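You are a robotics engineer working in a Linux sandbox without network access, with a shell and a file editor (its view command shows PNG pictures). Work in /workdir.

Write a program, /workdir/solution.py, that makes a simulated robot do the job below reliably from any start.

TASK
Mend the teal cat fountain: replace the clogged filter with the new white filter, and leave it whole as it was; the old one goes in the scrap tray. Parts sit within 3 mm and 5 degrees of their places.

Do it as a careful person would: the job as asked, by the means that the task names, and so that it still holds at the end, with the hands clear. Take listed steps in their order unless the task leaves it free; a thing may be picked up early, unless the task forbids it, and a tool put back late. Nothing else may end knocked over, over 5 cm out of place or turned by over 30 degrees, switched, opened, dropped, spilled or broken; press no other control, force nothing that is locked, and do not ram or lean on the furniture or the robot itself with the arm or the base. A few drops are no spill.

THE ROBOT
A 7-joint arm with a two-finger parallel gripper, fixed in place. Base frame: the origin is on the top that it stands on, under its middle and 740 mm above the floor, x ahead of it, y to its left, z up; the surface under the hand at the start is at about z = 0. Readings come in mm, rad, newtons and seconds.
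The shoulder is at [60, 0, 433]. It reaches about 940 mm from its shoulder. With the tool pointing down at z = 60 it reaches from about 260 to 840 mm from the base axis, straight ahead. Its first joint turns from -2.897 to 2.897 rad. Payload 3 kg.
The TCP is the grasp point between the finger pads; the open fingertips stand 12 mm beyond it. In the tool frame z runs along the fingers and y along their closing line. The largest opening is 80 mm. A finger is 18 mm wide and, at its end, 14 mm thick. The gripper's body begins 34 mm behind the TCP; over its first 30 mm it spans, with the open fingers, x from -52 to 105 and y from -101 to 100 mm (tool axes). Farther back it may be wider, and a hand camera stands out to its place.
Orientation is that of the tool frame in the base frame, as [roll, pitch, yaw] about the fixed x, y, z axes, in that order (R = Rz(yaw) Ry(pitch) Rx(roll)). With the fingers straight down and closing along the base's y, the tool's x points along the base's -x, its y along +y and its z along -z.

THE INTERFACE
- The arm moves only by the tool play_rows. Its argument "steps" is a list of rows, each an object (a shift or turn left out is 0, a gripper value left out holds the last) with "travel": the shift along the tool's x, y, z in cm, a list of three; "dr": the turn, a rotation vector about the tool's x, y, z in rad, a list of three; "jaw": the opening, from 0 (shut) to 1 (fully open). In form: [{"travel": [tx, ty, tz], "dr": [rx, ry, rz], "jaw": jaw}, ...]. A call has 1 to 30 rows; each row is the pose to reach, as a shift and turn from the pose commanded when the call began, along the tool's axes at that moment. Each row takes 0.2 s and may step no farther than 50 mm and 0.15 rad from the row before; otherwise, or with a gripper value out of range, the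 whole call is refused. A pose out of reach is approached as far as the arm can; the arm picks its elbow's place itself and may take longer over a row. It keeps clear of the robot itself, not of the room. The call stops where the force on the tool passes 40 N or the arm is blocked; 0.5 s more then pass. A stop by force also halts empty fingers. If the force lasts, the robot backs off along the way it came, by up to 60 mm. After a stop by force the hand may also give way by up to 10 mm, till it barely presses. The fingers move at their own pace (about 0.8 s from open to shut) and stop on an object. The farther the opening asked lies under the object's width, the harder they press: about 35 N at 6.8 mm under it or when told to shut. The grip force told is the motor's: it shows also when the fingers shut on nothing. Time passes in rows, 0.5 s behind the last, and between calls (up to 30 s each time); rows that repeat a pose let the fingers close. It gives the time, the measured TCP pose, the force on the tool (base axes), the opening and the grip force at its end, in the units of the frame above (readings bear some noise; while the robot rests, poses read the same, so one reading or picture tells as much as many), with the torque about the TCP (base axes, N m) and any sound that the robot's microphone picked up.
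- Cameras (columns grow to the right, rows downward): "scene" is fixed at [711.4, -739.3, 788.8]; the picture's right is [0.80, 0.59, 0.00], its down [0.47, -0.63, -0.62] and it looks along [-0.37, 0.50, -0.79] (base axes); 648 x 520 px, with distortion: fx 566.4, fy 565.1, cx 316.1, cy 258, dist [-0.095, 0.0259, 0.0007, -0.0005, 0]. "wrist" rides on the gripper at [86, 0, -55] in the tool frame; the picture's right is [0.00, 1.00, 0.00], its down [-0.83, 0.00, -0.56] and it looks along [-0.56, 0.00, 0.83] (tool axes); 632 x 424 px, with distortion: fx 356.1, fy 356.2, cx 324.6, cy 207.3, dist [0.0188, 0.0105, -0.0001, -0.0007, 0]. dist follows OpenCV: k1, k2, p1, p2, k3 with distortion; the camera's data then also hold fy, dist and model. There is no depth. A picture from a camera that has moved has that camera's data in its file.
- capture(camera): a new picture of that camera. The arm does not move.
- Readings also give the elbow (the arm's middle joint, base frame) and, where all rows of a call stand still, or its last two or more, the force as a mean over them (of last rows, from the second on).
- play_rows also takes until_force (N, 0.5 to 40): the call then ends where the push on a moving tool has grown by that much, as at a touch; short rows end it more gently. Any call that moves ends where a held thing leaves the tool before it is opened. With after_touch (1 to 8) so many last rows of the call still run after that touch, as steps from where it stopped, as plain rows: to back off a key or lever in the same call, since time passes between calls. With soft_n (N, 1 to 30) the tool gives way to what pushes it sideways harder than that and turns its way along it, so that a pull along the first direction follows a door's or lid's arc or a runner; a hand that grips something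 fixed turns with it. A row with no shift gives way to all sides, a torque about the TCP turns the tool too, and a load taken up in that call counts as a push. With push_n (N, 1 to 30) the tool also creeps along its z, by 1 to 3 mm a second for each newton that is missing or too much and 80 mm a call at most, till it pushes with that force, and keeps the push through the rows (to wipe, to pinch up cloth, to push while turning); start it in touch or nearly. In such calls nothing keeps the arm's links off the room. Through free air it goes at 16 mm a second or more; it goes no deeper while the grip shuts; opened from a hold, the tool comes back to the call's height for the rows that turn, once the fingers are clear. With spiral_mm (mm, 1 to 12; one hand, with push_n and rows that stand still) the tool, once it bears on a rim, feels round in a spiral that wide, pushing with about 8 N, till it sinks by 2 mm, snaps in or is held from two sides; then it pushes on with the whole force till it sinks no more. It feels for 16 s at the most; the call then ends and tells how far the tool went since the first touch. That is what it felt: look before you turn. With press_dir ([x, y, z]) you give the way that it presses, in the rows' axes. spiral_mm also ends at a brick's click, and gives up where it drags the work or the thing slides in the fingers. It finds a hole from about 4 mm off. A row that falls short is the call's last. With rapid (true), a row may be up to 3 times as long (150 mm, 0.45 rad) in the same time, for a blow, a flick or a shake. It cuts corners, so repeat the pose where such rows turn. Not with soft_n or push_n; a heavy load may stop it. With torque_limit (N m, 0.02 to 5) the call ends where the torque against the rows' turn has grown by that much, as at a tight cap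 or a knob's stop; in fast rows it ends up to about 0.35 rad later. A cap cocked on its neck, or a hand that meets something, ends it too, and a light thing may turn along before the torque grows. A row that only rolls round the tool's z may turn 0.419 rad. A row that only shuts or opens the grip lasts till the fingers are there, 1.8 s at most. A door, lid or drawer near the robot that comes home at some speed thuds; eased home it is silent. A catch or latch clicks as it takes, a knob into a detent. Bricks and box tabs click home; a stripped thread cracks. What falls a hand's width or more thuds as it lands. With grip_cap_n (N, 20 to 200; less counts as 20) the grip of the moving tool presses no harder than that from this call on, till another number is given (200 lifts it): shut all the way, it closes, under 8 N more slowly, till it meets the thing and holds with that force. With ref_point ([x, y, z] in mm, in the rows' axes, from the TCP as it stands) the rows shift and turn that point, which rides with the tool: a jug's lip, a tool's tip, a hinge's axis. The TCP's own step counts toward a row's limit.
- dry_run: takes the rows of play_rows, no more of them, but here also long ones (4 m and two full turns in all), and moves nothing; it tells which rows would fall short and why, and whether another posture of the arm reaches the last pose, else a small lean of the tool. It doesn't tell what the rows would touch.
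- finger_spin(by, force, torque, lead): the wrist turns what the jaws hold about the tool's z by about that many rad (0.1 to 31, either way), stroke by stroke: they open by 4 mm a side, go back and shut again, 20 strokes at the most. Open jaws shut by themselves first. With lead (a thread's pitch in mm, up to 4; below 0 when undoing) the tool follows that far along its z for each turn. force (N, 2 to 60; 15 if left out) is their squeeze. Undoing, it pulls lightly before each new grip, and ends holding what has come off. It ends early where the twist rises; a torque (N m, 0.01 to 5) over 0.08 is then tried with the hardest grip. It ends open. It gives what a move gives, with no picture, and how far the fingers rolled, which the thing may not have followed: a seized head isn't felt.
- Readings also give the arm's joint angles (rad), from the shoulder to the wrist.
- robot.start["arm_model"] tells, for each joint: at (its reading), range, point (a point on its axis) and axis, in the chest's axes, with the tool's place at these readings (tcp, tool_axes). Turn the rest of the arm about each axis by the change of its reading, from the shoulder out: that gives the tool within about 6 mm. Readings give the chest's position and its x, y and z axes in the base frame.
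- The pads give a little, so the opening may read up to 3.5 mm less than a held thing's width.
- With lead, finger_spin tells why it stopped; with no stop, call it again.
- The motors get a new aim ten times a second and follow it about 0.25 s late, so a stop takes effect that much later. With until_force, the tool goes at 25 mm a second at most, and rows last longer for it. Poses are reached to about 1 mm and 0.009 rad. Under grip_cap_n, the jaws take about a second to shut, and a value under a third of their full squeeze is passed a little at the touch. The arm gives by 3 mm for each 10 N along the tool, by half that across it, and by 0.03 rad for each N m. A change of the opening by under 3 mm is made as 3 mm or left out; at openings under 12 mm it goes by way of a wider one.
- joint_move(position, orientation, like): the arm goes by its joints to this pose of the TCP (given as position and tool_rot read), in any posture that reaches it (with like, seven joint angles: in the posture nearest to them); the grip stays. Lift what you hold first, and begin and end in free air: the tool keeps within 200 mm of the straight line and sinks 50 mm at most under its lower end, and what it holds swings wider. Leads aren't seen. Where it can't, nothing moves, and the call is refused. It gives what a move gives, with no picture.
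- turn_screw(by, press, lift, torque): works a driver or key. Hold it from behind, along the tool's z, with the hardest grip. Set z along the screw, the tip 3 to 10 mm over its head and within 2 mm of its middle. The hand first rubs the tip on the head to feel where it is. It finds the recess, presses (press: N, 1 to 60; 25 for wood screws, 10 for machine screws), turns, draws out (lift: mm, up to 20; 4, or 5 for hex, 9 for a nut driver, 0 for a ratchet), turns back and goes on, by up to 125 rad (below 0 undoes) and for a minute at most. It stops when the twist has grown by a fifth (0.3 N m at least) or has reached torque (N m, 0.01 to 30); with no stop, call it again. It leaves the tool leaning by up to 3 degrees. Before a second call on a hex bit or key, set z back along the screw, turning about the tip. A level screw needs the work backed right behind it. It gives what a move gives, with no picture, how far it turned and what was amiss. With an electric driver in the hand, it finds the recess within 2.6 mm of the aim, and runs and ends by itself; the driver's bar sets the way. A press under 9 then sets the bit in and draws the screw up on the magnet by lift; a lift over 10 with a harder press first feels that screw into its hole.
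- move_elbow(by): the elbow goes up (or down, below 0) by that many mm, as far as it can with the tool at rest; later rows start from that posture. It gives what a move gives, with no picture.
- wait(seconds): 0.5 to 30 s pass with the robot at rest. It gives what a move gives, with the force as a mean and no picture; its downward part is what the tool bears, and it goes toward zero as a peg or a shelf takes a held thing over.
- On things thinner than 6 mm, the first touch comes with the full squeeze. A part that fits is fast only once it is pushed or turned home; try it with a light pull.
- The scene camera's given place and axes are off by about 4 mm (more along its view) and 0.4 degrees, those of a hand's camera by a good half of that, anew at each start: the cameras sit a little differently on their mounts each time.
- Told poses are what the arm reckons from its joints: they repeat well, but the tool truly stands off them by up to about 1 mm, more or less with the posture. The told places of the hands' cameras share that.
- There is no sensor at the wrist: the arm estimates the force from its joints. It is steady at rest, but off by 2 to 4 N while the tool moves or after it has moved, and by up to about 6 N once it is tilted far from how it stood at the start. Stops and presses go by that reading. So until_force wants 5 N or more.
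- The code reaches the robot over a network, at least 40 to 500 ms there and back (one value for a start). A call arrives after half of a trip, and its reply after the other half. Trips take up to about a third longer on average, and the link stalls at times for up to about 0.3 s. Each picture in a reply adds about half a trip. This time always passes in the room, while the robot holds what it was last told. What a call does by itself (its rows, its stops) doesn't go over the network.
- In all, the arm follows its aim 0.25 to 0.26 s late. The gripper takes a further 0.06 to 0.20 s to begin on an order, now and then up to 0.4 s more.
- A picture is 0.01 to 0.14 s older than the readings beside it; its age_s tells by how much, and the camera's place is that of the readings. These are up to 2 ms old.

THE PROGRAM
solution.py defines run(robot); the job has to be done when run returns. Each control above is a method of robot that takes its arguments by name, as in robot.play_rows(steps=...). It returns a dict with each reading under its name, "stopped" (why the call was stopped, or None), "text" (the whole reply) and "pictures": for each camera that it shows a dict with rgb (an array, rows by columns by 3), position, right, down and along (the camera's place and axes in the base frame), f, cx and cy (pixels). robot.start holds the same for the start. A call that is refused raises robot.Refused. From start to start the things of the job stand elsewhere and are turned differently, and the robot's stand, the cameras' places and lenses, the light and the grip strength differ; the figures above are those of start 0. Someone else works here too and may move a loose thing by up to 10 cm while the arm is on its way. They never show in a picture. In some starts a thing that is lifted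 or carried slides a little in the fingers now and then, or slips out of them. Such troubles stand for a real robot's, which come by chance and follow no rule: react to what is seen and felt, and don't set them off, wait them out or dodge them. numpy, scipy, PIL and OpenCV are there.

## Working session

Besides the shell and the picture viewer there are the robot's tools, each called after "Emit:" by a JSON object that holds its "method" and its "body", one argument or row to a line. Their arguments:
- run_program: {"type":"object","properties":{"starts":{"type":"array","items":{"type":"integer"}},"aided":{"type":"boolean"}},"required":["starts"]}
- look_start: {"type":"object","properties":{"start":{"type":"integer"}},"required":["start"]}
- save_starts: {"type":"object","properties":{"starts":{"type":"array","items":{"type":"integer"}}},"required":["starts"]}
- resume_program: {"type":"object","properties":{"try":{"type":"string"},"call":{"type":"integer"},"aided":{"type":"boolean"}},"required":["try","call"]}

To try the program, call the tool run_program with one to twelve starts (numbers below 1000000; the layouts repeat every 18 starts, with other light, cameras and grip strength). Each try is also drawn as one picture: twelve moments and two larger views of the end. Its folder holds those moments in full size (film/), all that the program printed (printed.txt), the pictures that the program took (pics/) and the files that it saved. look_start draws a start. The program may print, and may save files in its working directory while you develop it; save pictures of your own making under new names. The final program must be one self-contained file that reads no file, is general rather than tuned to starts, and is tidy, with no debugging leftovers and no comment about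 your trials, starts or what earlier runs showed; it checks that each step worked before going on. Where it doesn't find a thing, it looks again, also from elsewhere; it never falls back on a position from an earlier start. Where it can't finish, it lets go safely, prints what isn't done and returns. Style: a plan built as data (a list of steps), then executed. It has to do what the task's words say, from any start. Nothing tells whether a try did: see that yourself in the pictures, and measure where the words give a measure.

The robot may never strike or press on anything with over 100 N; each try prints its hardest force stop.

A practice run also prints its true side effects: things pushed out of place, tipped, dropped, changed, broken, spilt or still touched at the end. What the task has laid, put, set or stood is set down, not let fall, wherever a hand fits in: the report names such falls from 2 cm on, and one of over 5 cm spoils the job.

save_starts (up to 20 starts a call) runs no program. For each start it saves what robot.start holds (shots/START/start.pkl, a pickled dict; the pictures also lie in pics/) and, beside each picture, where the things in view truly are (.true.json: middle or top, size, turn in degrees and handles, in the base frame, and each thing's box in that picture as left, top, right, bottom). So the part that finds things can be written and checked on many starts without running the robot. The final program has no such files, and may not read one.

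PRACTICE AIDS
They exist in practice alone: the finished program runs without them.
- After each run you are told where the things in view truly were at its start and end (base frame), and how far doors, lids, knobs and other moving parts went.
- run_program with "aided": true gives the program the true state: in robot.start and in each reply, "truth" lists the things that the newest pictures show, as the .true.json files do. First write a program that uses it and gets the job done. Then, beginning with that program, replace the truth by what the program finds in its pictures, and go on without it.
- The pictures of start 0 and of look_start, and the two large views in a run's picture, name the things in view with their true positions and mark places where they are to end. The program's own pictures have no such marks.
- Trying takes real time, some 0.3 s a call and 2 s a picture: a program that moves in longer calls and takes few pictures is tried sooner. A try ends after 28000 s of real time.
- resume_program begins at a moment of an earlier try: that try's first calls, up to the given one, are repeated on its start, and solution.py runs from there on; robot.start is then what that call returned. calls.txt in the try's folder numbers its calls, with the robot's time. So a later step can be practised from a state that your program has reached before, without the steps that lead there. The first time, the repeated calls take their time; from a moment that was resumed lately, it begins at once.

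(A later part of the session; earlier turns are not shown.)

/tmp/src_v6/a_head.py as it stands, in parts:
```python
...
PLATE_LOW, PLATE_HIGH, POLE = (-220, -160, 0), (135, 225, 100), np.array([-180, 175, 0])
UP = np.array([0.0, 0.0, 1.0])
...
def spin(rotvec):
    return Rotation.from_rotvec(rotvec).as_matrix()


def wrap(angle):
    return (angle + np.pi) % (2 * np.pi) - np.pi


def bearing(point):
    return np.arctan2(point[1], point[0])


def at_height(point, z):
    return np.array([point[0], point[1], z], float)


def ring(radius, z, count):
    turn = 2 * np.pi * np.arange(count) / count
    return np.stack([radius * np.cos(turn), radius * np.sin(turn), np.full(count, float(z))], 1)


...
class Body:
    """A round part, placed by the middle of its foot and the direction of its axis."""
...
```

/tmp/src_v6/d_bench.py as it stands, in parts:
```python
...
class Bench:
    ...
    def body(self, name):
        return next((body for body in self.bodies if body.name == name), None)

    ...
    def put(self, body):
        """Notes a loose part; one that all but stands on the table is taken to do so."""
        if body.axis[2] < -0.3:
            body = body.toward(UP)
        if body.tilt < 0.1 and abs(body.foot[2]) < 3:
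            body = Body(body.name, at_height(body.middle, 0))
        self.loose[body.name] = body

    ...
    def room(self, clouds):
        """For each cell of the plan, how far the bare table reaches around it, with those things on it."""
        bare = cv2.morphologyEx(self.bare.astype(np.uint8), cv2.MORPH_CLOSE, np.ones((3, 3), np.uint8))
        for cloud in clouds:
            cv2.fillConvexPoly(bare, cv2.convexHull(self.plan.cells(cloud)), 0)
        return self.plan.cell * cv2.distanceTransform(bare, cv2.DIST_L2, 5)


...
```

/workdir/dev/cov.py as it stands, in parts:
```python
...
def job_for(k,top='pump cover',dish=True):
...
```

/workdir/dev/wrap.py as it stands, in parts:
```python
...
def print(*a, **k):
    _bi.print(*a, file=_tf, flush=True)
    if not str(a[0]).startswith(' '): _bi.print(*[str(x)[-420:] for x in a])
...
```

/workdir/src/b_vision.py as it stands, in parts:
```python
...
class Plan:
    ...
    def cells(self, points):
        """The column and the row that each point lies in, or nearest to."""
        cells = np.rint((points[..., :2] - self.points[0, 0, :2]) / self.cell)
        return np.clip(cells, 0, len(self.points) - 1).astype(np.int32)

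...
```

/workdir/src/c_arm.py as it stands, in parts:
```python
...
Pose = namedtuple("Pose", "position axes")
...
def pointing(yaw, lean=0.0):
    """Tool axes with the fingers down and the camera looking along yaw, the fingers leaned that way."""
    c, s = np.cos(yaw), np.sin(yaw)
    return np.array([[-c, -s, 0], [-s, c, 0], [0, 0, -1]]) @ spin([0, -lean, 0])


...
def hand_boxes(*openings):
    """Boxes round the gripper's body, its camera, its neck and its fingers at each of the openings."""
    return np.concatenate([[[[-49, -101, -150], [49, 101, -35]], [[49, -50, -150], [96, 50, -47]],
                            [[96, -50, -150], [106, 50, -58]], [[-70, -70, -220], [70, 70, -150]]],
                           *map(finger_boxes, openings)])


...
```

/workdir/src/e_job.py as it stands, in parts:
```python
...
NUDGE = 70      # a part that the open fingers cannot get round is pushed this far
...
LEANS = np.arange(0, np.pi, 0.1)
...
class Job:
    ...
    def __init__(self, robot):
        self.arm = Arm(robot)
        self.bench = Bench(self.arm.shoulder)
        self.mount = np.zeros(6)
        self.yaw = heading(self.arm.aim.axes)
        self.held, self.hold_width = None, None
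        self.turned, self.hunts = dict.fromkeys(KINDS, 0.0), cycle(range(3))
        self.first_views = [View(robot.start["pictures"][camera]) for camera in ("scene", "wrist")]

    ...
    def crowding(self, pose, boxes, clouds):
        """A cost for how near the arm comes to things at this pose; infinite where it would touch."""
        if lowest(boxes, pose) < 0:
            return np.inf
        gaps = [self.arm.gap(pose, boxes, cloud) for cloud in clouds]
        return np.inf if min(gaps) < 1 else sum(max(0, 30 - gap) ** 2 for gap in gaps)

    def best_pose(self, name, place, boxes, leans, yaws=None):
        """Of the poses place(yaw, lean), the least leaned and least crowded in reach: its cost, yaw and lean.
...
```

```bash
cd /workdir && sed -n '236,267p;279,292p;345,460p' runs/057_start128/trace.txt | grep -v "search n" | cut -c1-215; sed -n 1,30p dev/cov.py
```

```text
While trying to fit the pump cover: the pump cover slipped out of the fingers.
  #138 t362  n22  p [-84.0, 333.1, 229.9] rot [3.14, 0.0, -0.4] q [ 0.1  0.6  1.6  2.8 -1.   0.7 -0.1] F [-2.1  0.2  0.4] w 80.0  
  #139 t364  n9  p [-67.5, 320.3, 229.6] rot [-3.14, 0.0, 0.1] q [ 0.   0.7  1.7  2.8 -1.1  0.8 -0.5] F [-1.6  1.8  0.5] w 80.0  
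  #140 pic wrist
    plan_grip pump cover [-133.5  356.2    0. ] tilt 0.0 head 0 {'height': 29.0, 'back': 0.0, 'slant': 0.0, 'roll': 0.0, 'yaw': 0.72, 'lean': 0.0} 0.1s
  #141 t389  n22  p [-123.2, 351.9, 230.3] rot [-3.14, -0.0, -2.05] q [ 0.3  0.2  1.6  2.7 -0.5  0.5  1.3] F [-0.7 -0.4 -0.9] w 80.0  
  #142 t393  n15  p [-132.9, 356.2, 79.2] rot [3.14, 0.0, -2.42] q [ 1.7  0.5  0.2  2.5 -0.9  0.1  2.1] F [-1.9  2.4 -1.7] w 80.0  
  #143 pic wrist
  #144 t397  n11 {'until_force': 6} p [-132.2, 356.4, 28.9] rot [3.14, 0.0, -2.42] q [ 2.   0.7 -0.1  2.5 -0.6 -0.1  1.9] F [-1.8  0.5 -0.7] w 80.0  
  #145 t399  n2  p [-132.2, 356.2, 28.8] rot [3.14, 0.0, -2.42] q [ 2.   0.7 -0.1  2.5 -0.6 -0.1  1.9] F [-1.7  0.5 -0.9] w 58.9  
  #146 t400  n2  p [-132.2, 356.2, 28.8] rot [3.14, 0.0, -2.42] q [ 2.   0.7 -0.1  2.5 -0.6 -0.1  1.9] F [-1.6  0.8 -0.6] w 56.2  
  #147 t404  n12  p [-132.0, 356.1, 31.6] rot [3.14, 0.0, -2.42] q [ 2.   0.7 -0.1  2.5 -0.6 -0.1  1.9] F [-0.7  1.7 -2.1] w 56.2  
  #148 t406  n5  p [-132.5, 356.0, 37.4] rot [3.14, 0.0, -2.42] q [ 2.   0.7 -0.   2.5 -0.6 -0.   1.9] F [-2.2  1.7 -2.2] w 56.2  
  #149 t408  n22  p [-132.6, 357.0, 176.0] rot [3.14, 0.0, -2.42] q [ 1.4  0.2  0.6  2.7 -0.4  0.3  1.6] F [-2.   2.6 -1.9] w 56.2  {'out of reach, approached as far as the arm can': "row 6 (row 6: the arm would mee
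While trying to fit the pump cover: the arm did not get there (out of reach).
  #150 t414  n22  p [274.8, 325.3, 116.9] rot [-3.14, 0.01, -2.42] q [ 0.7  0.4  0.2  2.7 -0.6  0.1  0.7] F [-2.3  2.4  1.4] w 56.2  
  #151 t415  n1  p [274.8, 325.9, 117.0] rot [-3.14, 0.0, -2.42] q [ 0.7  0.4  0.2  2.7 -0.6  0.1  0.7] F [-1.8  2.6  0.7] w 56.2  
  #152 pic wrist
    measure_held HELD pump cover [-0.3  0.1 29. ] lean -0.2 agree 0.71 0.4s
  #153 t422  n22 {'until_force': 6} p [274.7, 325.8, 63.8] rot [-3.14, -0.01, -2.41] q [ 0.8  0.6 -0.   2.6 -0.7  0.   0.8] F [-0.4  0.9 -0.2] w 56.2  
  #154 t425  n12 {'until_force': 6} p [274.5, 326.9, 37.3] rot [-3.14, -0.01, -2.41] q [ 0.9  0.7 -0.1  2.5 -0.7 -0.1  0.8] F [ 1.3  1.3 -0.8] w 56.1 stopped in row 12: touch 
    lower short 1.2 0.0s
  #155 t427  n15 {'until_force': 17} p [274.8, 326.9, 37.1] rot [-3.14, -0.0, -2.42] q [ 0.9  0.7 -0.1  2.5 -0.7 -0.1  0.8] F [-0.9 -0.1  5.9] w 56.1 stopped in row 5: touch 
  #156 t429  n15 {'until_force': 23} p [275.0, 327.0, 36.1] rot [-3.14, -0.0, -2.42] q [ 0.9  0.7 -0.1  2.5 -0.7 -0.1  0.8] F [-1.4  4.4 -0.9] w 56.1 stopped in row 7: touch {'heard': 'snap'}
  #157 t431  n2  p [274.9, 326.3, 35.9] rot [-3.14, -0.0, -2.42] q [ 0.9  0.7 -0.1  2.5 -0.7 -0.1  0.8] F [-1.9  1.8 -0.5] w 70.0  
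  #158 t432  n3  p [274.9, 325.7, 85.9] rot [-3.14, -0.0, -2.42] q [ 0.8  0.5  0.1  2.6 -0.7  0.1  0.8] F [-1.3  2.3 -0.6] w 70.0  
  #159 pic wrist
While trying to fit the riser pipe: the riser pipe slipped out of the fingers.
  #168 t456  n8  p [239.8, 344.9, 230.1] rot [3.14, -0.0, -2.05] q [ 0.5 -0.1  0.6  2.8  0.1  0.4 -0.1] F [-0.1 -0.2 -0.7] w 80.0  
  #169 pic wrist
    plan_grip riser pipe [ 88.2 428.7  20. ] tilt 100.7 head 138 {'height': 19.0, 'back': 0.0, 'slant': -1.0, 'roll': 0.0, 'yaw': 2.4, 'lean': 0.9} 0.3s
  #170 t480  n22  p [70.5, 444.3, 78.5] rot [-3.14, -0.1, -0.74] q [ 1.   0.6  0.4  2.4 -1.   0.4 -0.1] F [-0.8  2.3  0.5] w 46.9  
  #171 t481  n2  p [70.8, 444.4, 65.9] rot [-3.14, -0.1, -0.74] q [ 1.   0.7  0.4  2.4 -1.   0.4 -0.1] F [-1.1  2.5  0.2] w 46.9  
  #172 pic wrist
  #173 t485  n12 {'until_force': 6} p [74.3, 443.0, 15.3] rot [-3.14, -0.1, -0.74] q [ 1.1  0.8  0.3  2.3 -1.1  0.3  0. ] F [-0.9  0.5  0.9] w 46.9  
  #174 t487  n2  p [74.3, 442.9, 15.3] rot [-3.14, -0.1, -0.74] q [ 1.1  0.8  0.3  2.3 -1.1  0.3  0. ] F [-1.   0.6  1.1] w 25.9  
  #175 t488  n2  p [74.3, 442.9, 15.3] rot [-3.14, -0.1, -0.74] q [ 1.1  0.8  0.3  2.3 -1.1  0.3  0. ] F [-1.1  0.7  1.3] w 22.9  
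  #176 t492  n12  p [74.3, 443.0, 18.1] rot [-3.14, -0.1, -0.74] q [ 1.1  0.8  0.3  2.3 -1.1  0.3  0. ] F [-1.8  1.9 -0.1] w 22.9  
  #215 t658  n2  p [-133.1, 320.9, 14.1] rot [3.14, -0.1, 1.12] q [ 1.1  1.   0.7  2.4 -1.9  0.7 -0.8] F [-1.8  2.   0.8] w 22.9  
  #216 t662  n12  p [-133.0, 320.8, 17.1] rot [3.14, -0.1, 1.12] q [ 1.1  1.   0.7  2.4 -1.9  0.7 -0.8] F [-0.7  2.1 -1.1] w 22.9  
  #217 t664  n5  p [-133.2, 321.3, 22.0] rot [3.14, -0.1, 1.12] q [ 1.1  1.   0.7  2.4 -1.9  0.7 -0.8] F [ 0.1  2.8 -0.6] w 22.9  
    free_spot (array([-120.1,  348.2,    0. ]), np.float64(1.0)) 4.3s
  #218 t672  n17  p [-126.8, 333.4, 50.1] rot [3.14, 0.65, 1.12] q [ 0.7  1.2  0.9  2.3 -0.9  0.9 -1.9] F [-1.7  0.8  0.8] w 22.9  
  #219 pic wrist
    measure_held HELD riser pipe [19.  -0.  -1.8] lean 94.6 agree 0.00 0.4s
  #220 t677  n12 {'until_force': 6} p [-127.2, 333.6, 24.2] rot [3.14, 0.65, 1.12] q [ 0.8  1.3  0.9  2.2 -0.9  0.9 -1.9] F [0.  2.2 1. ] w 22.9 stopped in row 12: touch 
    lower short -1.1 0.0s
  #221 t678  n2  p [-127.2, 333.6, 24.1] rot [3.14, 0.65, 1.12] q [ 0.8  1.3  0.9  2.2 -0.9  0.9 -1.9] F [0.  2.2 0.3] w 36.9  
  #222 t680  n3  p [-113.9, 360.9, 63.8] rot [3.14, 0.65, 1.12] q [ 0.7  1.2  1.   2.2 -0.8  0.9 -1.9] F [-0.8 -0.8 -1.1] w 36.9  
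  #223 t685  n22  p [-104.0, 339.3, 230.1] rot [2.83, 0.21, 0.12] q [ 0.3  0.6  1.5  2.6 -0.5  0.8 -1. ] F [-1.5  0.2 -0.4] w 79.8  
  #224 t690  n19  p [-91.4, 310.6, 230.4] rot [3.14, 0.0, -1.11] q [-0.2  0.3  2.1  2.9 -0.5  0.5  0.4] F [-2.3  1.8 -1.4] w 79.8  
  #225 pic wrist
  #226 t715  n7  p [-79.9, 315.4, 340.0] rot [3.14, -0.0, -1.15] q [-0.4  0.7  2.4  2.8 -0.6  0.9  0.4] F [-2.5  1.4 -0.6] w 79.8  
    plan_grip riser pipe [-125.1  336.5   20.1] tilt 101.5 head -136 {'height': 19.0, 'back': 3.0, 'slant': 0.67, 'roll': 0.1, 'yaw': 0.77, 'lean': -0.8} 0.4s
  #227 t722  n22  p [-136.8, 331.9, 204.7] rot [-3.04, -0.13, -2.4] q [ 0.7  0.3  1.3  2.7 -0.3  0.6  1.6] F [-0.6  2.3  1.6] w 46.8  
  #228 t724  n6  p [-136.7, 331.8, 69.1] rot [-3.04, -0.13, -2.4] q [ 1.5  0.6  0.4  2.5 -0.8  0.3  1.8] F [-1.5  1.   0.5] w 46.8  
  #229 pic wrist
  #230 t728  n12 {'until_force': 6} p [-139.5, 324.7, 17.7] rot [-3.04, -0.13, -2.41] q [ 1.7  0.7  0.2  2.5 -0.6  0.1  1.8] F [ 0.5 -0.7  0.1] w 46.8  
  #231 t730  n2  p [-139.6, 324.5, 17.5] rot [-3.04, -0.13, -2.41] q [ 1.7  0.7  0.2  2.5 -0.6  0.1  1.8] F [ 0.6 -0.7  0.2] w 25.8  
  #232 t731  n2  p [-139.7, 324.5, 17.5] rot [-3.04, -0.13, -2.41] q [ 1.7  0.7  0.2  2.5 -0.6  0.1  1.8] F [ 0.4 -0.5  0.1] w 23.1  
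  #233 t735  n12  p [-139.5, 324.5, 20.2] rot [-3.04, -0.13, -2.41] q [ 1.7  0.7  0.2  2.5 -0.6  0.1  1.7] F [-0.5  0.3 -1.4] w 23.1  
  #234 t737  n5  p [-139.6, 324.1, 25.5] rot [-3.04, -0.13, -2.41] q [ 1.7  0.7  0.2  2.5 -0.6  0.1  1.7] F [ 0.   0.3 -0.3] w 23.1  
    free_spot (array([-144.1,  348.2,    0. ]), np.float64(0.8)) 2.1s
  #235 t744  n22  p [-136.5, 335.9, 72.8] rot [-2.66, -0.38, -1.36] q [ 1.7  0.7  0.4  2.3 -0.7  1.   0.9] F [-2.6  0.3  0. ] w 23.1  
  #236 t749  n20  p [-133.8, 344.4, 52.7] rot [-3.14, -1.09, -0.3] q [ 1.9  1.   0.4  1.9 -0.8  1.6  0. ] F [-0.8  2.4  2.7] w 23.1  
  #237 pic wrist
    measure_held HELD riser pipe [-18.3  -0.9  -2.4] lean -108.3 agree 0.69 0.4s
  #238 t754  n12 {'until_force': 6} p [-134.4, 344.7, 28.1] rot [3.14, -1.09, -0.3] q [ 1.9  1.1  0.4  1.8 -0.8  1.6  0.1] F [-2.4  2.5  3.7] w 23.1 stopped in row 12: touch 
    lower short 0.0 0.0s
  #239 t755  n2  p [-134.4, 344.6, 28.1] rot [3.14, -1.09, -0.3] q [ 1.9  1.1  0.4  1.8 -0.8  1.6  0.1] F [-2.3  2.4  2.6] w 37.0  
  #240 t756  n3  p [-139.9, 345.0, 31.4] rot [3.13, -1.09, -0.29] q [ 1.9  1.1  0.4  1.8 -0.8  1.6  0. ] F [-2.1  3.4  1.6] w 37.0 stopped in row 2: the arm was blocked (hand on something outside); the commanded pos
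While trying to fit the riser pipe: the arm did not get there (stopped in row 2: the arm was blocked (hand on something outside); the commanded pose is now the measured one).
    plan_grip riser pipe [-144.3  348.6    0. ] tilt 0.0 head 0 {'height': 42.0, 'back': 0.0, 'slant': 0.0, 'roll': 0.0, 'yaw': -1.37, 'lean': 0.0} 0.1s
  #241 t762  n22  p [-142.0, 346.8, 102.3] rot [2.66, -0.26, 0.8] q [ 1.4  0.7  0.8  2.3 -1.   1.1 -1. ] F [-3.2  1.8  0.3] w 37.0  {'the wrist leant on something, up to 6 N': '', 'stops so far': 1}
  #242 t767  n21  p [-143.7, 348.9, 91.7] rot [-3.14, 0.0, 1.77] q [ 1.   0.8  0.8  2.5 -1.4  0.5 -1.8] F [-0.4  0.8  0.7] w 37.0  {'stops so far': 1}
  #243 pic wrist
    plan_grip riser pipe [-128.9  345.8   18.1] tilt 100.7 head -37 {'height': 19.0, 'back': 0.0, 'slant': 0.66, 'roll': 0.0, 'yaw': 2.49, 'lean': -0.6} 0.0s
  #244 t792  n22  p [-123.0, 338.6, 202.1] rot [-3.11, 0.02, 0.18] q [ 0.6  0.2  1.3  2.8 -0.6  0.3 -0.8] F [-0.7  1.5 -0.2] w 47.1  {'stops so far': 1}
  #245 t797  n18  p [-111.8, 332.0, 64.4] rot [-3.14, 0.06, -0.65] q [ 1.4  0.6  0.4  2.5 -1.6  0.2  0.8] F [-1.5  1.5  1.3] w 47.1  {'stops so far': 1}
  #246 pic wrist
  #247 t801  n11 {'until_force': 6} p [-112.6, 334.2, 14.2] rot [-3.14, 0.06, -0.65] q [ 1.4  0.8  0.3  2.4 -1.8  0.2  1. ] F [-1.1  0.2  2. ] w 47.1  {'stops so far': 1}
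  #248 t802  n2  p [-113.4, 334.4, 14.1] rot [-3.14, 0.06, -0.65] q [ 1.4  0.8  0.3  2.4 -1.8  0.2  1. ] F [-1.6  0.2  1.8] w 26.1  {'stops so far': 1}
  #249 t804  n2  p [-113.5, 334.5, 14.1] rot [-3.14, 0.06, -0.66] q [ 1.4  0.8  0.3  2.4 -1.8  0.2  1. ] F [-1.5 -1.   2.3] w 23.1  {'stops so far': 1}
  #250 t807  n12  p [-113.6, 334.4, 16.9] rot [-3.14, 0.06, -0.66] q [ 1.4  0.8  0.3  2.4 -1.8  0.2  1. ] F [-0.8 -0.1  1.9] w 23.1  {'stops so far': 1}
  #251 t809  n5  p [-113.7, 334.3, 22.7] rot [-3.14, 0.06, -0.66] q [ 1.4  0.8  0.3  2.4 -1.8  0.2  1. ] F [-1.  -0.4 -0.2] w 23.1  {'stops so far': 1}
    free_spot (array([-96.1, 372.2,   0. ]), np.float64(0.7000000000000001)) 2.5s
  #252 t817  n22  p [-84.5, 367.3, 50.9] rot [-3.14, -1.02, -0.4] q [ 1.7  1.   0.5  1.9 -0.8  1.5  0. ] F [-2.2  1.9  2.6] w 23.1  {'stops so far': 1}
  #253 t818  n1  p [-84.5, 367.2, 50.9] rot [3.14, -1.02, -0.4] q [ 1.7  1.   0.5  1.9 -0.8  1.5  0. ] F [-2.1  1.8  2.4] w 23.1  {'stops so far': 1}
  #254 pic wrist
    measure_held HELD riser pipe [-19.   -0.5  -2.9] lean -98.1 agree 0.78 0.4s
  #255 t823  n12 {'until_force': 6} p [-84.4, 367.4, 26.0] rot [-3.14, -1.02, -0.4] q [ 1.7  1.   0.4  1.9 -0.9  1.5  0.1] F [-1.3  2.8  2.3] w 23.1 stopped in row 12: touch {'stops so far': 1}
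    lower short -0.2 0.0s
  #256 t824  n2  p [-84.4, 367.4, 26.0] rot [-3.14, -1.02, -0.4] q [ 1.7  1.   0.4  1.9 -0.9  1.5  0.1] F [-1.3  2.6  1.6] w 37.0  {'stops so far': 1}
  #257 t826  n3  p [-109.4, 376.9, 43.3] rot [-3.14, -1.01, -0.4] q [ 1.7  1.   0.5  1.8 -0.8  1.5  0. ] F [-2.2  1.5  0.4] w 37.0 stopped in row 3: the arm was blocked (hand on something outside); the commanded pos
While trying to fit the riser pipe: the arm did not get there (stopped in row 3: the arm was blocked (hand on something outside); the commanded pose is now the measured one).
    plan_grip riser pipe [-95.7 372.7   0. ] tilt 0.0 head 0 {'height': 42.0, 'back': 0.0, 'slant': 0.0, 'roll': 0.0, 'yaw': -1.11, 'lean': 0.0} 0.1s
  #258 t831  n22  p [-103.0, 375.4, 102.2] rot [2.62, -0.25, 0.75] q [ 1.3  0.7  0.8  2.2 -1.   1.1 -1. ] F [-3.4  2.4  1. ] w 37.0  {'the wrist leant on something, up to 15 N': '', 'stops so far': 2}
  #259 t837  n22  p [-95.6, 372.1, 101.7] rot [3.14, 0.0, 2.04] q [ 0.8  0.8  0.9  2.5 -1.4  0.6 -2.2] F [-2.3  0.6  1.1] w 37.0  {'stops so far': 2}
  #260 t838  n2  p [-95.5, 372.4, 91.3] rot [3.14, 0.0, 2.04] q [ 0.9  0.8  0.8  2.5 -1.4  0.6 -2.2] F [-1.7  0.9  2.2] w 37.0  {'stops so far': 2}
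  #261 pic wrist
    plan_grip riser pipe [-80.  366.5  17.9] tilt 100.7 head -37 {'height': 19.0, 'back': 0.0, 'slant': 0.66, 'roll': 0.0, 'yaw': 2.49, 'lean': -0.5} 0.0s
  #262 t864  n22  p [-77.0, 362.6, 222.1] rot [-3.07, 0.02, 0.69] q [ 0.2  0.3  1.6  2.8 -0.6  0.4 -1.5] F [-2.3  0.   0.6] w 47.1  {'stops so far': 2}
  #263 t870  n22  p [-58.6, 350.2, 75.5] rot [3.14, 0.15, -0.65] q [ 1.7  0.5  0.1  2.7 -0.3 -0.3 -0.5] F [-1.6  0.8  0.6] w 47.1  {'stops so far': 2}
  #264 t872  n2  p [-58.6, 350.1, 63.7] rot [3.14, 0.15, -0.65] q [ 1.7  0.6  0.   2.7 -0.3 -0.3 -0.5] F [-0.7  1.4  1. ] w 47.1  {'stops so far': 2}
  #265 pic wrist
  #266 t876  n11 {'until_force': 6} p [-64.8, 354.8, 14.2] rot [3.14, 0.15, -0.65] q [ 1.8  0.8  0.   2.6 -0.2 -0.4 -0.5] F [-1.2  2.   1.6] w 47.1  {'stops so far': 2}
  #267 t877  n2  p [-64.8, 354.8, 14.3] rot [3.14, 0.16, -0.65] q [ 1.8  0.8  0.   2.6 -0.2 -0.4 -0.5] F [-1.3  1.8  1.6] w 26.1  {'stops so far': 2}
  #268 t879  n2  p [-64.8, 354.8, 14.3] rot [3.14, 0.16, -0.65] q [ 1.8  0.8  0.   2.6 -0.2 -0.4 -0.5] F [-0.9  1.8  1.4] w 23.1  {'stops so far': 2}
  #269 t882  n12  p [-64.9, 355.2, 17.2] rot [3.14, 0.16, -0.65] q [ 1.8  0.8  0.   2.6 -0.2 -0.4 -0.5] F [0.3 1.  0.5] w 23.1  {'stops so far': 2}
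  #270 t884  n5  p [-64.7, 354.8, 22.1] rot [3.14, 0.16, -0.65] q [ 1.8  0.8  0.   2.6 -0.2 -0.4 -0.5] F [-0.2  0.7  0. ] w 23.1  {'stops so far': 2}
    free_spot (array([-96.1, 372.2,   0. ]), np.float64(0.6000000000000001)) 2.7s
  #271 t892  n20  p [-86.2, 367.6, 51.4] rot [-3.14, -1.02, -0.4] q [ 1.9  0.9  0.2  2.  -0.7  1.4 -0.1] F [-0.4  2.9  1.1] w 23.1  {'stops so far': 2}
  #272 pic wrist
    measure_held HELD riser pipe [-19.4  -0.5  -0.8] lean -92.6 agree 0.75 0.4s
  #273 t897  n12 {'until_force': 6} p [-86.7, 367.8, 26.0] rot [-3.14, -1.01, -0.4] q [ 1.9  1.   0.2  1.9 -0.7  1.3 -0.1] F [-1.5  2.5  3.9] w 23.1 stopped in row 12: touch {'stops so far': 2}
    lower short -0.3 0.0s
  #274 t898  n2  p [-86.6, 367.8, 26.0] rot [-3.14, -1.01, -0.4] q [ 1.9  1.   0.2  1.9 -0.7  1.3 -0.1] F [-1.3  2.1  3.2] w 37.0  {'stops so far': 2}
  #275 t900  n3  p [-110.6, 376.4, 42.6] rot [-3.14, -1.01, -0.4] q [ 1.9  0.9  0.2  1.9 -0.7  1.4 -0.1] F [-1.4  4.1  0.8] w 37.0 stopped in row 3: the arm was blocked (hand on something outside); the commanded pos
While trying to fit the riser pipe: the arm did not get there (stopped in row 3: the arm was blocked (hand on something outside); the commanded pose is now the measured one).
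    plan_grip riser pipe [-96.6 372.5   0. ] tilt 0.0 head 0 {'height': 42.0, 'back': 0.0, 'slant': 0.0, 'roll': 0.0, 'yaw': -1.11, 'lean': 0.0} 0.1s
  #276 t905  n22  p [-103.6, 375.0, 101.7] rot [2.63, -0.25, 0.75] q [ 1.5  0.6  0.5  2.3 -0.8  1.  -1.1] F [-1.3  2.5  1.2] w 37.0  {'the wrist leant on something, up to 14 N': '', 'stops so far': 3}
  #277 t911  n22  p [-96.3, 372.8, 102.6] rot [3.14, 0.0, 2.03] q [ 1.1  0.6  0.7  2.5 -1.2  0.4 -2.3] F [0.1 1.4 0.5] w 37.0  {'stops so far': 3}
  #278 t912  n2  p [-96.2, 372.6, 92.2] rot [3.14, 0.0, 2.04] q [ 1.1  0.6  0.6  2.5 -1.3  0.4 -2.3] F [-2.1  0.9  1.4] w 37.0  {'stops so far': 3}
  #279 pic wrist
  #280 t916  n12 {'until_force': 6} p [-100.5, 373.0, 42.1] rot [3.14, 0.0, 2.04] q [ 1.2  0.8  0.5  2.4 -1.5  0.4 -2.1] F [-0.8  1.5  0.7] w 37.0  {'stops so far': 3}
  #281 t918  n2  p [-100.4, 373.1, 42.2] rot [3.14, 0.0, 2.04] q [ 1.2  0.8  0.5  2.4 -1.5  0.4 -2.1] F [-0.5  1.4  0.7] w 16.1  {'stops so far': 3}
  #282 t920  n2  p [-100.4, 373.1, 42.2] rot [3.14, 0.0, 2.04] q [ 1.2  0.8  0.5  2.4 -1.5  0.4 -2.1] F [-0.5  1.7  0.6] w 13.3  {'stops so far': 3}
  #283 t923  n12  p [-100.5, 372.9, 45.0] rot [3.14, 0.0, 2.04] q [ 1.2  0.8  0.5  2.4 -1.5  0.4 -2.1] F [-1.1  1.2  0.7] w 13.3  {'stops so far': 3}
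  #284 t925  n5  p [-100.4, 372.9, 49.9] rot [3.14, 0.0, 2.04] q [ 1.2  0.8  0.5  2.4 -1.4  0.4 -2.1] F [-0.5  1.4  0. ] w 13.3  {'stops so far': 3}
  #285 t930  n22  p [-6.9, 397.1, 180.0] rot [3.14, 0.0, 0.96] q [ 0.8  0.3  0.9  2.7 -0.6  0.4 -1.9] F [-1.7  0.6  0. ] w 13.3  {'stops so far': 3}
  #286 t936  n22  p [226.0, 355.5, 180.3] rot [-3.14, 0.0, -1.76] q [ 0.8  0.1  0.3  2.7 -0.2  0.3 -0.1] F [-1.4  0.9 -0.9] w 13.3  {'stops so far': 3}
  #287 t940  n16  p [274.4, 325.8, 130.2] rot [3.14, 0.0, -2.42] q [ 0.9  0.3  0.1  2.7 -0.2  0.1  0.4] F [-0.8  2.7  1.3] w 13.3  {'stops so far': 3}
  #288 pic wrist
    measure_held HELD riser pipe [-0.3 -0.1 41.8] lean 0.2 agree 0.63 0.4s
  #289 t946  n19 {'until_force': 6} p [274.1, 326.1, 89.9] rot [3.14, 0.0, -2.42] q [ 0.9  0.5  0.   2.7 -0.2  0.   0.4] F [-0.4  1.2  1.4] w 13.3 stopped in row 19: touch {'stops so far': 3}
    lower short 1.2 0.0s
  #290 t947  n15 {'until_force': 17} p [274.1, 326.6, 88.9] rot [3.14, 0.0, -2.42] q [ 0.9  0.5  0.   2.7 -0.2  0.   0.4] F [ 1.   2.1 -1.7] w 13.3 stopped in row 5: touch {'heard': 'snap', 'stops so far': 3}
  #291 t949  n2  p [274.0, 326.6, 89.7] rot [3.14, 0.0, -2.42] q [ 0.9  0.5  0.   2.7 -0.2  0.   0.4] F [-0.3  2.2  0.1] w 27.3  {'stops so far': 3}
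  #292 t950  n3  p [273.6, 326.1, 139.7] rot [3.14, 0.0, -2.42] q [ 0.9  0.3  0.1  2.7 -0.2  0.1  0.4] F [-1.5  2.  -0.1] w 27.3  {'stops so far': 3}
  #293 pic wrist
 STEP fit the dish
    plan_grip dish [575.4 468.6   0. ] tilt 0.0 head 0 {'height': 16.0, 'back': 0.0, 'slant': 0.0, 'roll': 0.0, 'yaw': 0.72, 'lean': 0.0} 0.1s
from common import *
import collections
class R:
    Refused=Exception
    def __init__(s,k): s.start=pickle.load(open(f'/workdir/shots/{k}/start.pkl','rb'))
def job_for(k,top='pump cover',dish=True):
    j=Job(R(k)); t=things(k); b=j.bench
    b.leaflet=find_leaflet(j.first_views)
    for v in j.first_views: b.take_in(v)
    c=at_height(t['cat fountain basin']['centre'],0)
    b.fountain=[Body(n,c+UP*KINDS[n].seat) for n in WHOLE[:WHOLE.index(top)+1]]
    b.put(Body('white filter',at_height(t['white filter']['centre'],0)))
    s=t['scrap']; b.tray=np.array([*s['top'][:2],np.radians(s['yaw'])])
    j.yaw=j.arm.polar(c)[1]
    return j,c
def lying(name,p,a):
    tilt=np.radians(KINDS[name].rests[1]); b=Body(name,np.zeros(3),[np.sin(tilt)*np.cos(a),np.sin(tilt)*np.sin(a),np.cos(tilt)])
    return b.moved(at_height(p-b.middle,-b.bottom))
def samples(j,centre,r0,r1,name,n,rng):
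    out=[]; pts=np.concatenate(j.bench.clouds())
    while len(out)<n:
        a=rng.uniform(0,7); r=rng.uniform(r0,r1); p=centre+r*np.array([np.cos(a),np.sin(a),0])
        L=j.bench.leaflet
        if ((p-at_height(L,0))@spin(UP*L[2]))[1]>-60: continue
        b=lying(name,p,rng.uniform(0,7))
        if cdist(b.cloud,pts).min()>3.5 and not j.bench.in_tray(p) and not (PLATE_LOW[0]<p[0]<PLATE_HIGH[0]+60 and PLATE_LOW[1]<p[1]<PLATE_HIGH[1]+60): out.append((r,a,b))
    return out
if __name__=='__main__':
    rng=np.random.default_rng(0)
    for name in ('riser pipe','spout'):
```

View /workdir/runs/057_start128/film.png

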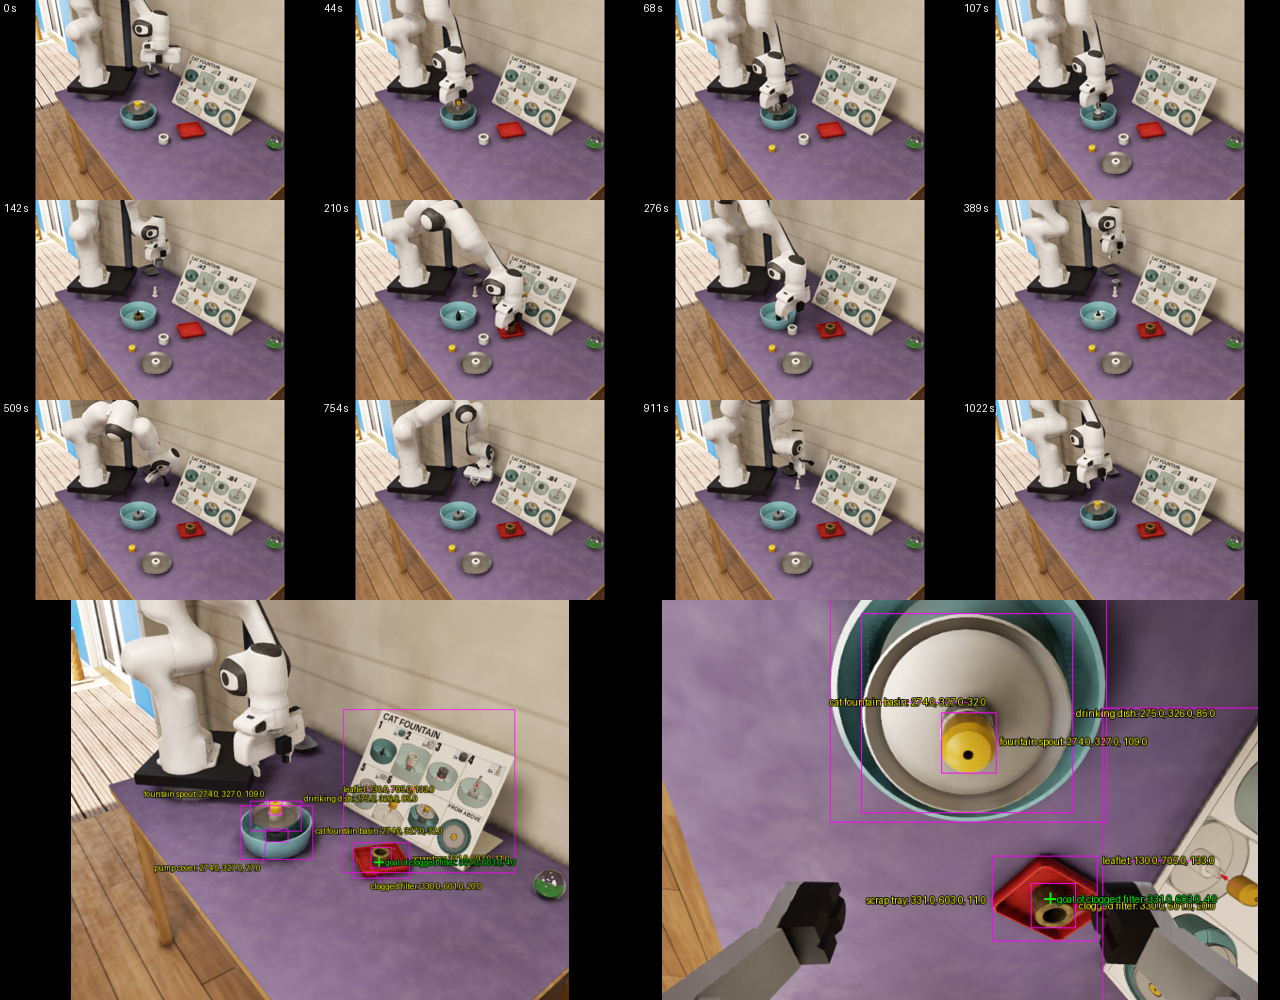

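```bash
cd /workdir && export PYTHONPATH=$PYTHONPATH:dev && cat > /tmp/t.py <<'EOF'
from cov import *
for k in range(18):
    j,c=job_for(k); b=j.bench; L=b.leaflet; F=spin(UP*L[2])
    q=(b.plan.points[b.bare]-at_height(L,0))@F
    near=q[(np.abs(q[:,0])>260)&(np.abs(q[:,0])<600)]
    rel=lambda p:((at_height(p,0)-at_height(L,0))@F)[:2].round()
    print(k,'table end',np.percentile(near[:,1],[97,99.5]).round(),'front',np.percentile(q[:,1],1).round(),'basin',rel(c),'tray',rel(b.tray),'white',rel(b.body('white filter').foot),'shoulder',rel(j.arm.shoulder),'pole',rel(POLE))
j,c=job_for(17,'riser pipe'); b=Body('spout',[355,340,0]); j.bench.put(b)
clouds=[cl for cl in j.bench.clouds() if cl is not b.cloud]; ways=ring(1,0,24); col,row=j.bench.plan.cells(b.middle+NUDGE*ways).T
print(j.bench.room(clouds)[row,col]); boxes=hand_boxes(4)
for way in ways:
    out=[]
    for h in (20,26,30):
        behind=at_height(b.middle+way*(((b.cloud-b.middle)@way).min()-15),h)
        r=j.best_pose('spout',lambda y,l:Pose(behind,pointing(y,l)),boxes,LEANS[:7:3]); 
        out.append(None if r[1] is None else [round(j.crowding(Pose(behind+way*f,pointing(r[1],r[2])),boxes,clouds),0) for f in np.linspace(0,NUDGE,5)])
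    if any(out): print(round(np.degrees(bearing(way))),round(np.degrees(wrap(bearing(way)-bearing(b.foot-c)))),out)
EOF
python /tmp/t.py 2>&1 | sed 's/np.float[0-9]*//g'
```

```text
0 table end [184. 248.] front -563.0 basin [ -42. -208.] tray [ 321. -162.] white [ 143. -196.] shoulder [-341. -198.] pole [-638. -192.]
1 table end [187. 216.] front -558.0 basin [ 121. -107.] tray [308. -87.] white [ 294. -279.] shoulder [-464. -312.] pole [-505.  -18.]
2 table end [252. 286.] front -540.0 basin [-200. -247.] tray [  48. -114.] white [  16. -265.] shoulder [-588. -294.] pole [-608.    3.]
3 table end [340. 383.] front -517.0 basin [ 121. -214.] tray [334.  54.] white [ 335. -149.] shoulder [ 647. -187.] pole [ 526. -459.]
4 table end [236. 305.] front -538.0 basin [   6. -150.] tray [ 351. -176.] white [ 178. -156.] shoulder [-375. -247.] pole [-401.   49.]
5 table end [192. 243.] front -575.0 basin [   2. -155.] tray [ 354. -184.] white [ 207. -217.] shoulder [-367. -265.] pole [-598.  -78.]
6 table end [262. 310.] front -508.0 basin [  72. -211.] tray [371.  75.] white [447. -70.] shoulder [-283. -386.] pole [-408. -117.]
7 table end [229. 247.] front -558.0 basin [ -62. -176.] tray [ 164. -135.] white [417. -97.] shoulder [ 595. -286.] pole [ 433. -535.]
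8 table end [258. 294.] front -513.0 basin [ -48. -190.] tray [374. -97.] white [ 264. -188.] shoulder [-420. -248.] pole [-669.  -86.]
9 table end [109. 147.] front -515.0 basin [-168. -222.] tray [  56. -205.] white [ 44. -56.] shoulder [-460. -211.] pole [-693.  -28.]
10 table end [232. 263.] front -527.0 basin [ 120. -290.] tray [361.  59.] white [ 384. -145.] shoulder [-269. -396.] pole [-320. -104.]
11 table end [172. 243.] front -538.0 basin [  89. -234.] tray [324.  11.] white [ 316. -233.] shoulder [-405. -351.] pole [-431.  -55.]
12 table end [201. 243.] front -570.0 basin [   6. -289.] tray [ 287. -159.] white [ 56. -76.] shoulder [-391. -354.] pole [-622. -167.]
13 table end [266. 319.] front -597.0 basin [ 121. -169.] tray [363.  29.] white [ 333. -195.] shoulder [-269. -353.] pole [-380.  -78.]
14 table end [217. 257.] front -570.0 basin [ -28. -215.] tray [ 265. -180.] white [ 201. -321.] shoulder [-499. -335.] pole [-524.  -38.]
15 table end [265. 299.] front -517.0 basin [ -49. -157.] tray [327. -64.] white [ 153. -304.] shoulder [ 530. -292.] pole [ 368. -540.]
16 table end [164. 237.] front -560.0 basin [ -83. -139.] tray [ 231. -157.] white [  85. -249.] shoulder [-548. -300.] pole [-583.   -5.]
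17 table end [209. 282.] front -568.0 basin [  94. -178.] tray [309. -45.] white [ 214. -339.] shoulder [-421. -265.] pole [-442.   32.]
[54.   38.38 25.2   6.    0.    0.    0.    0.    0.    0.    0.    6.   12.   19.18 33.6  55.18 52.73 57.54 54.   56.36 51.56 55.18 51.56 50.36]
15 90 [None, None, [(1535.0), inf, inf, inf, inf]]
30 105 [None, None, [(1514.0), inf, inf, inf, inf]]
45 120 [None, None, [(1376.0), inf, inf, inf, inf]]
60 135 [None, None, [(1342.0), inf, inf, inf, inf]]
75 150 [None, None, [(1341.0), inf, inf, inf, inf]]
90 165 [[(1409.0), inf, inf, inf, inf], [(1409.0), inf, inf, inf, inf], [(1342.0), inf, inf, inf, inf]]
105 180 [[(1311.0), inf, inf, inf, inf], [(1311.0), inf, inf, inf, inf], [(1250.0), inf, inf, inf, inf]]
120 -165 [[(1412.0), inf, inf, inf, inf], [(1412.0), inf, inf, inf, inf], [(1332.0), inf, inf, inf, inf]]
135 -150 [None, [(1394.0), inf, inf, inf, inf], [(1340.0), inf, inf, inf, inf]]
150 -135 [None, [(1318.0), inf, inf, inf, inf], [(1340.0), inf, inf, inf, inf]]
165 -120 [None, [(1407.0), inf, inf, inf, inf], [(1390.0), inf, inf, inf, inf]]
180 -105 [None, [(1523.0), inf, inf, inf, inf], [(1423.0), inf, inf, inf, inf]]
-165 -90 [None, None, [(1715.0), inf, inf, inf, inf]]
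```

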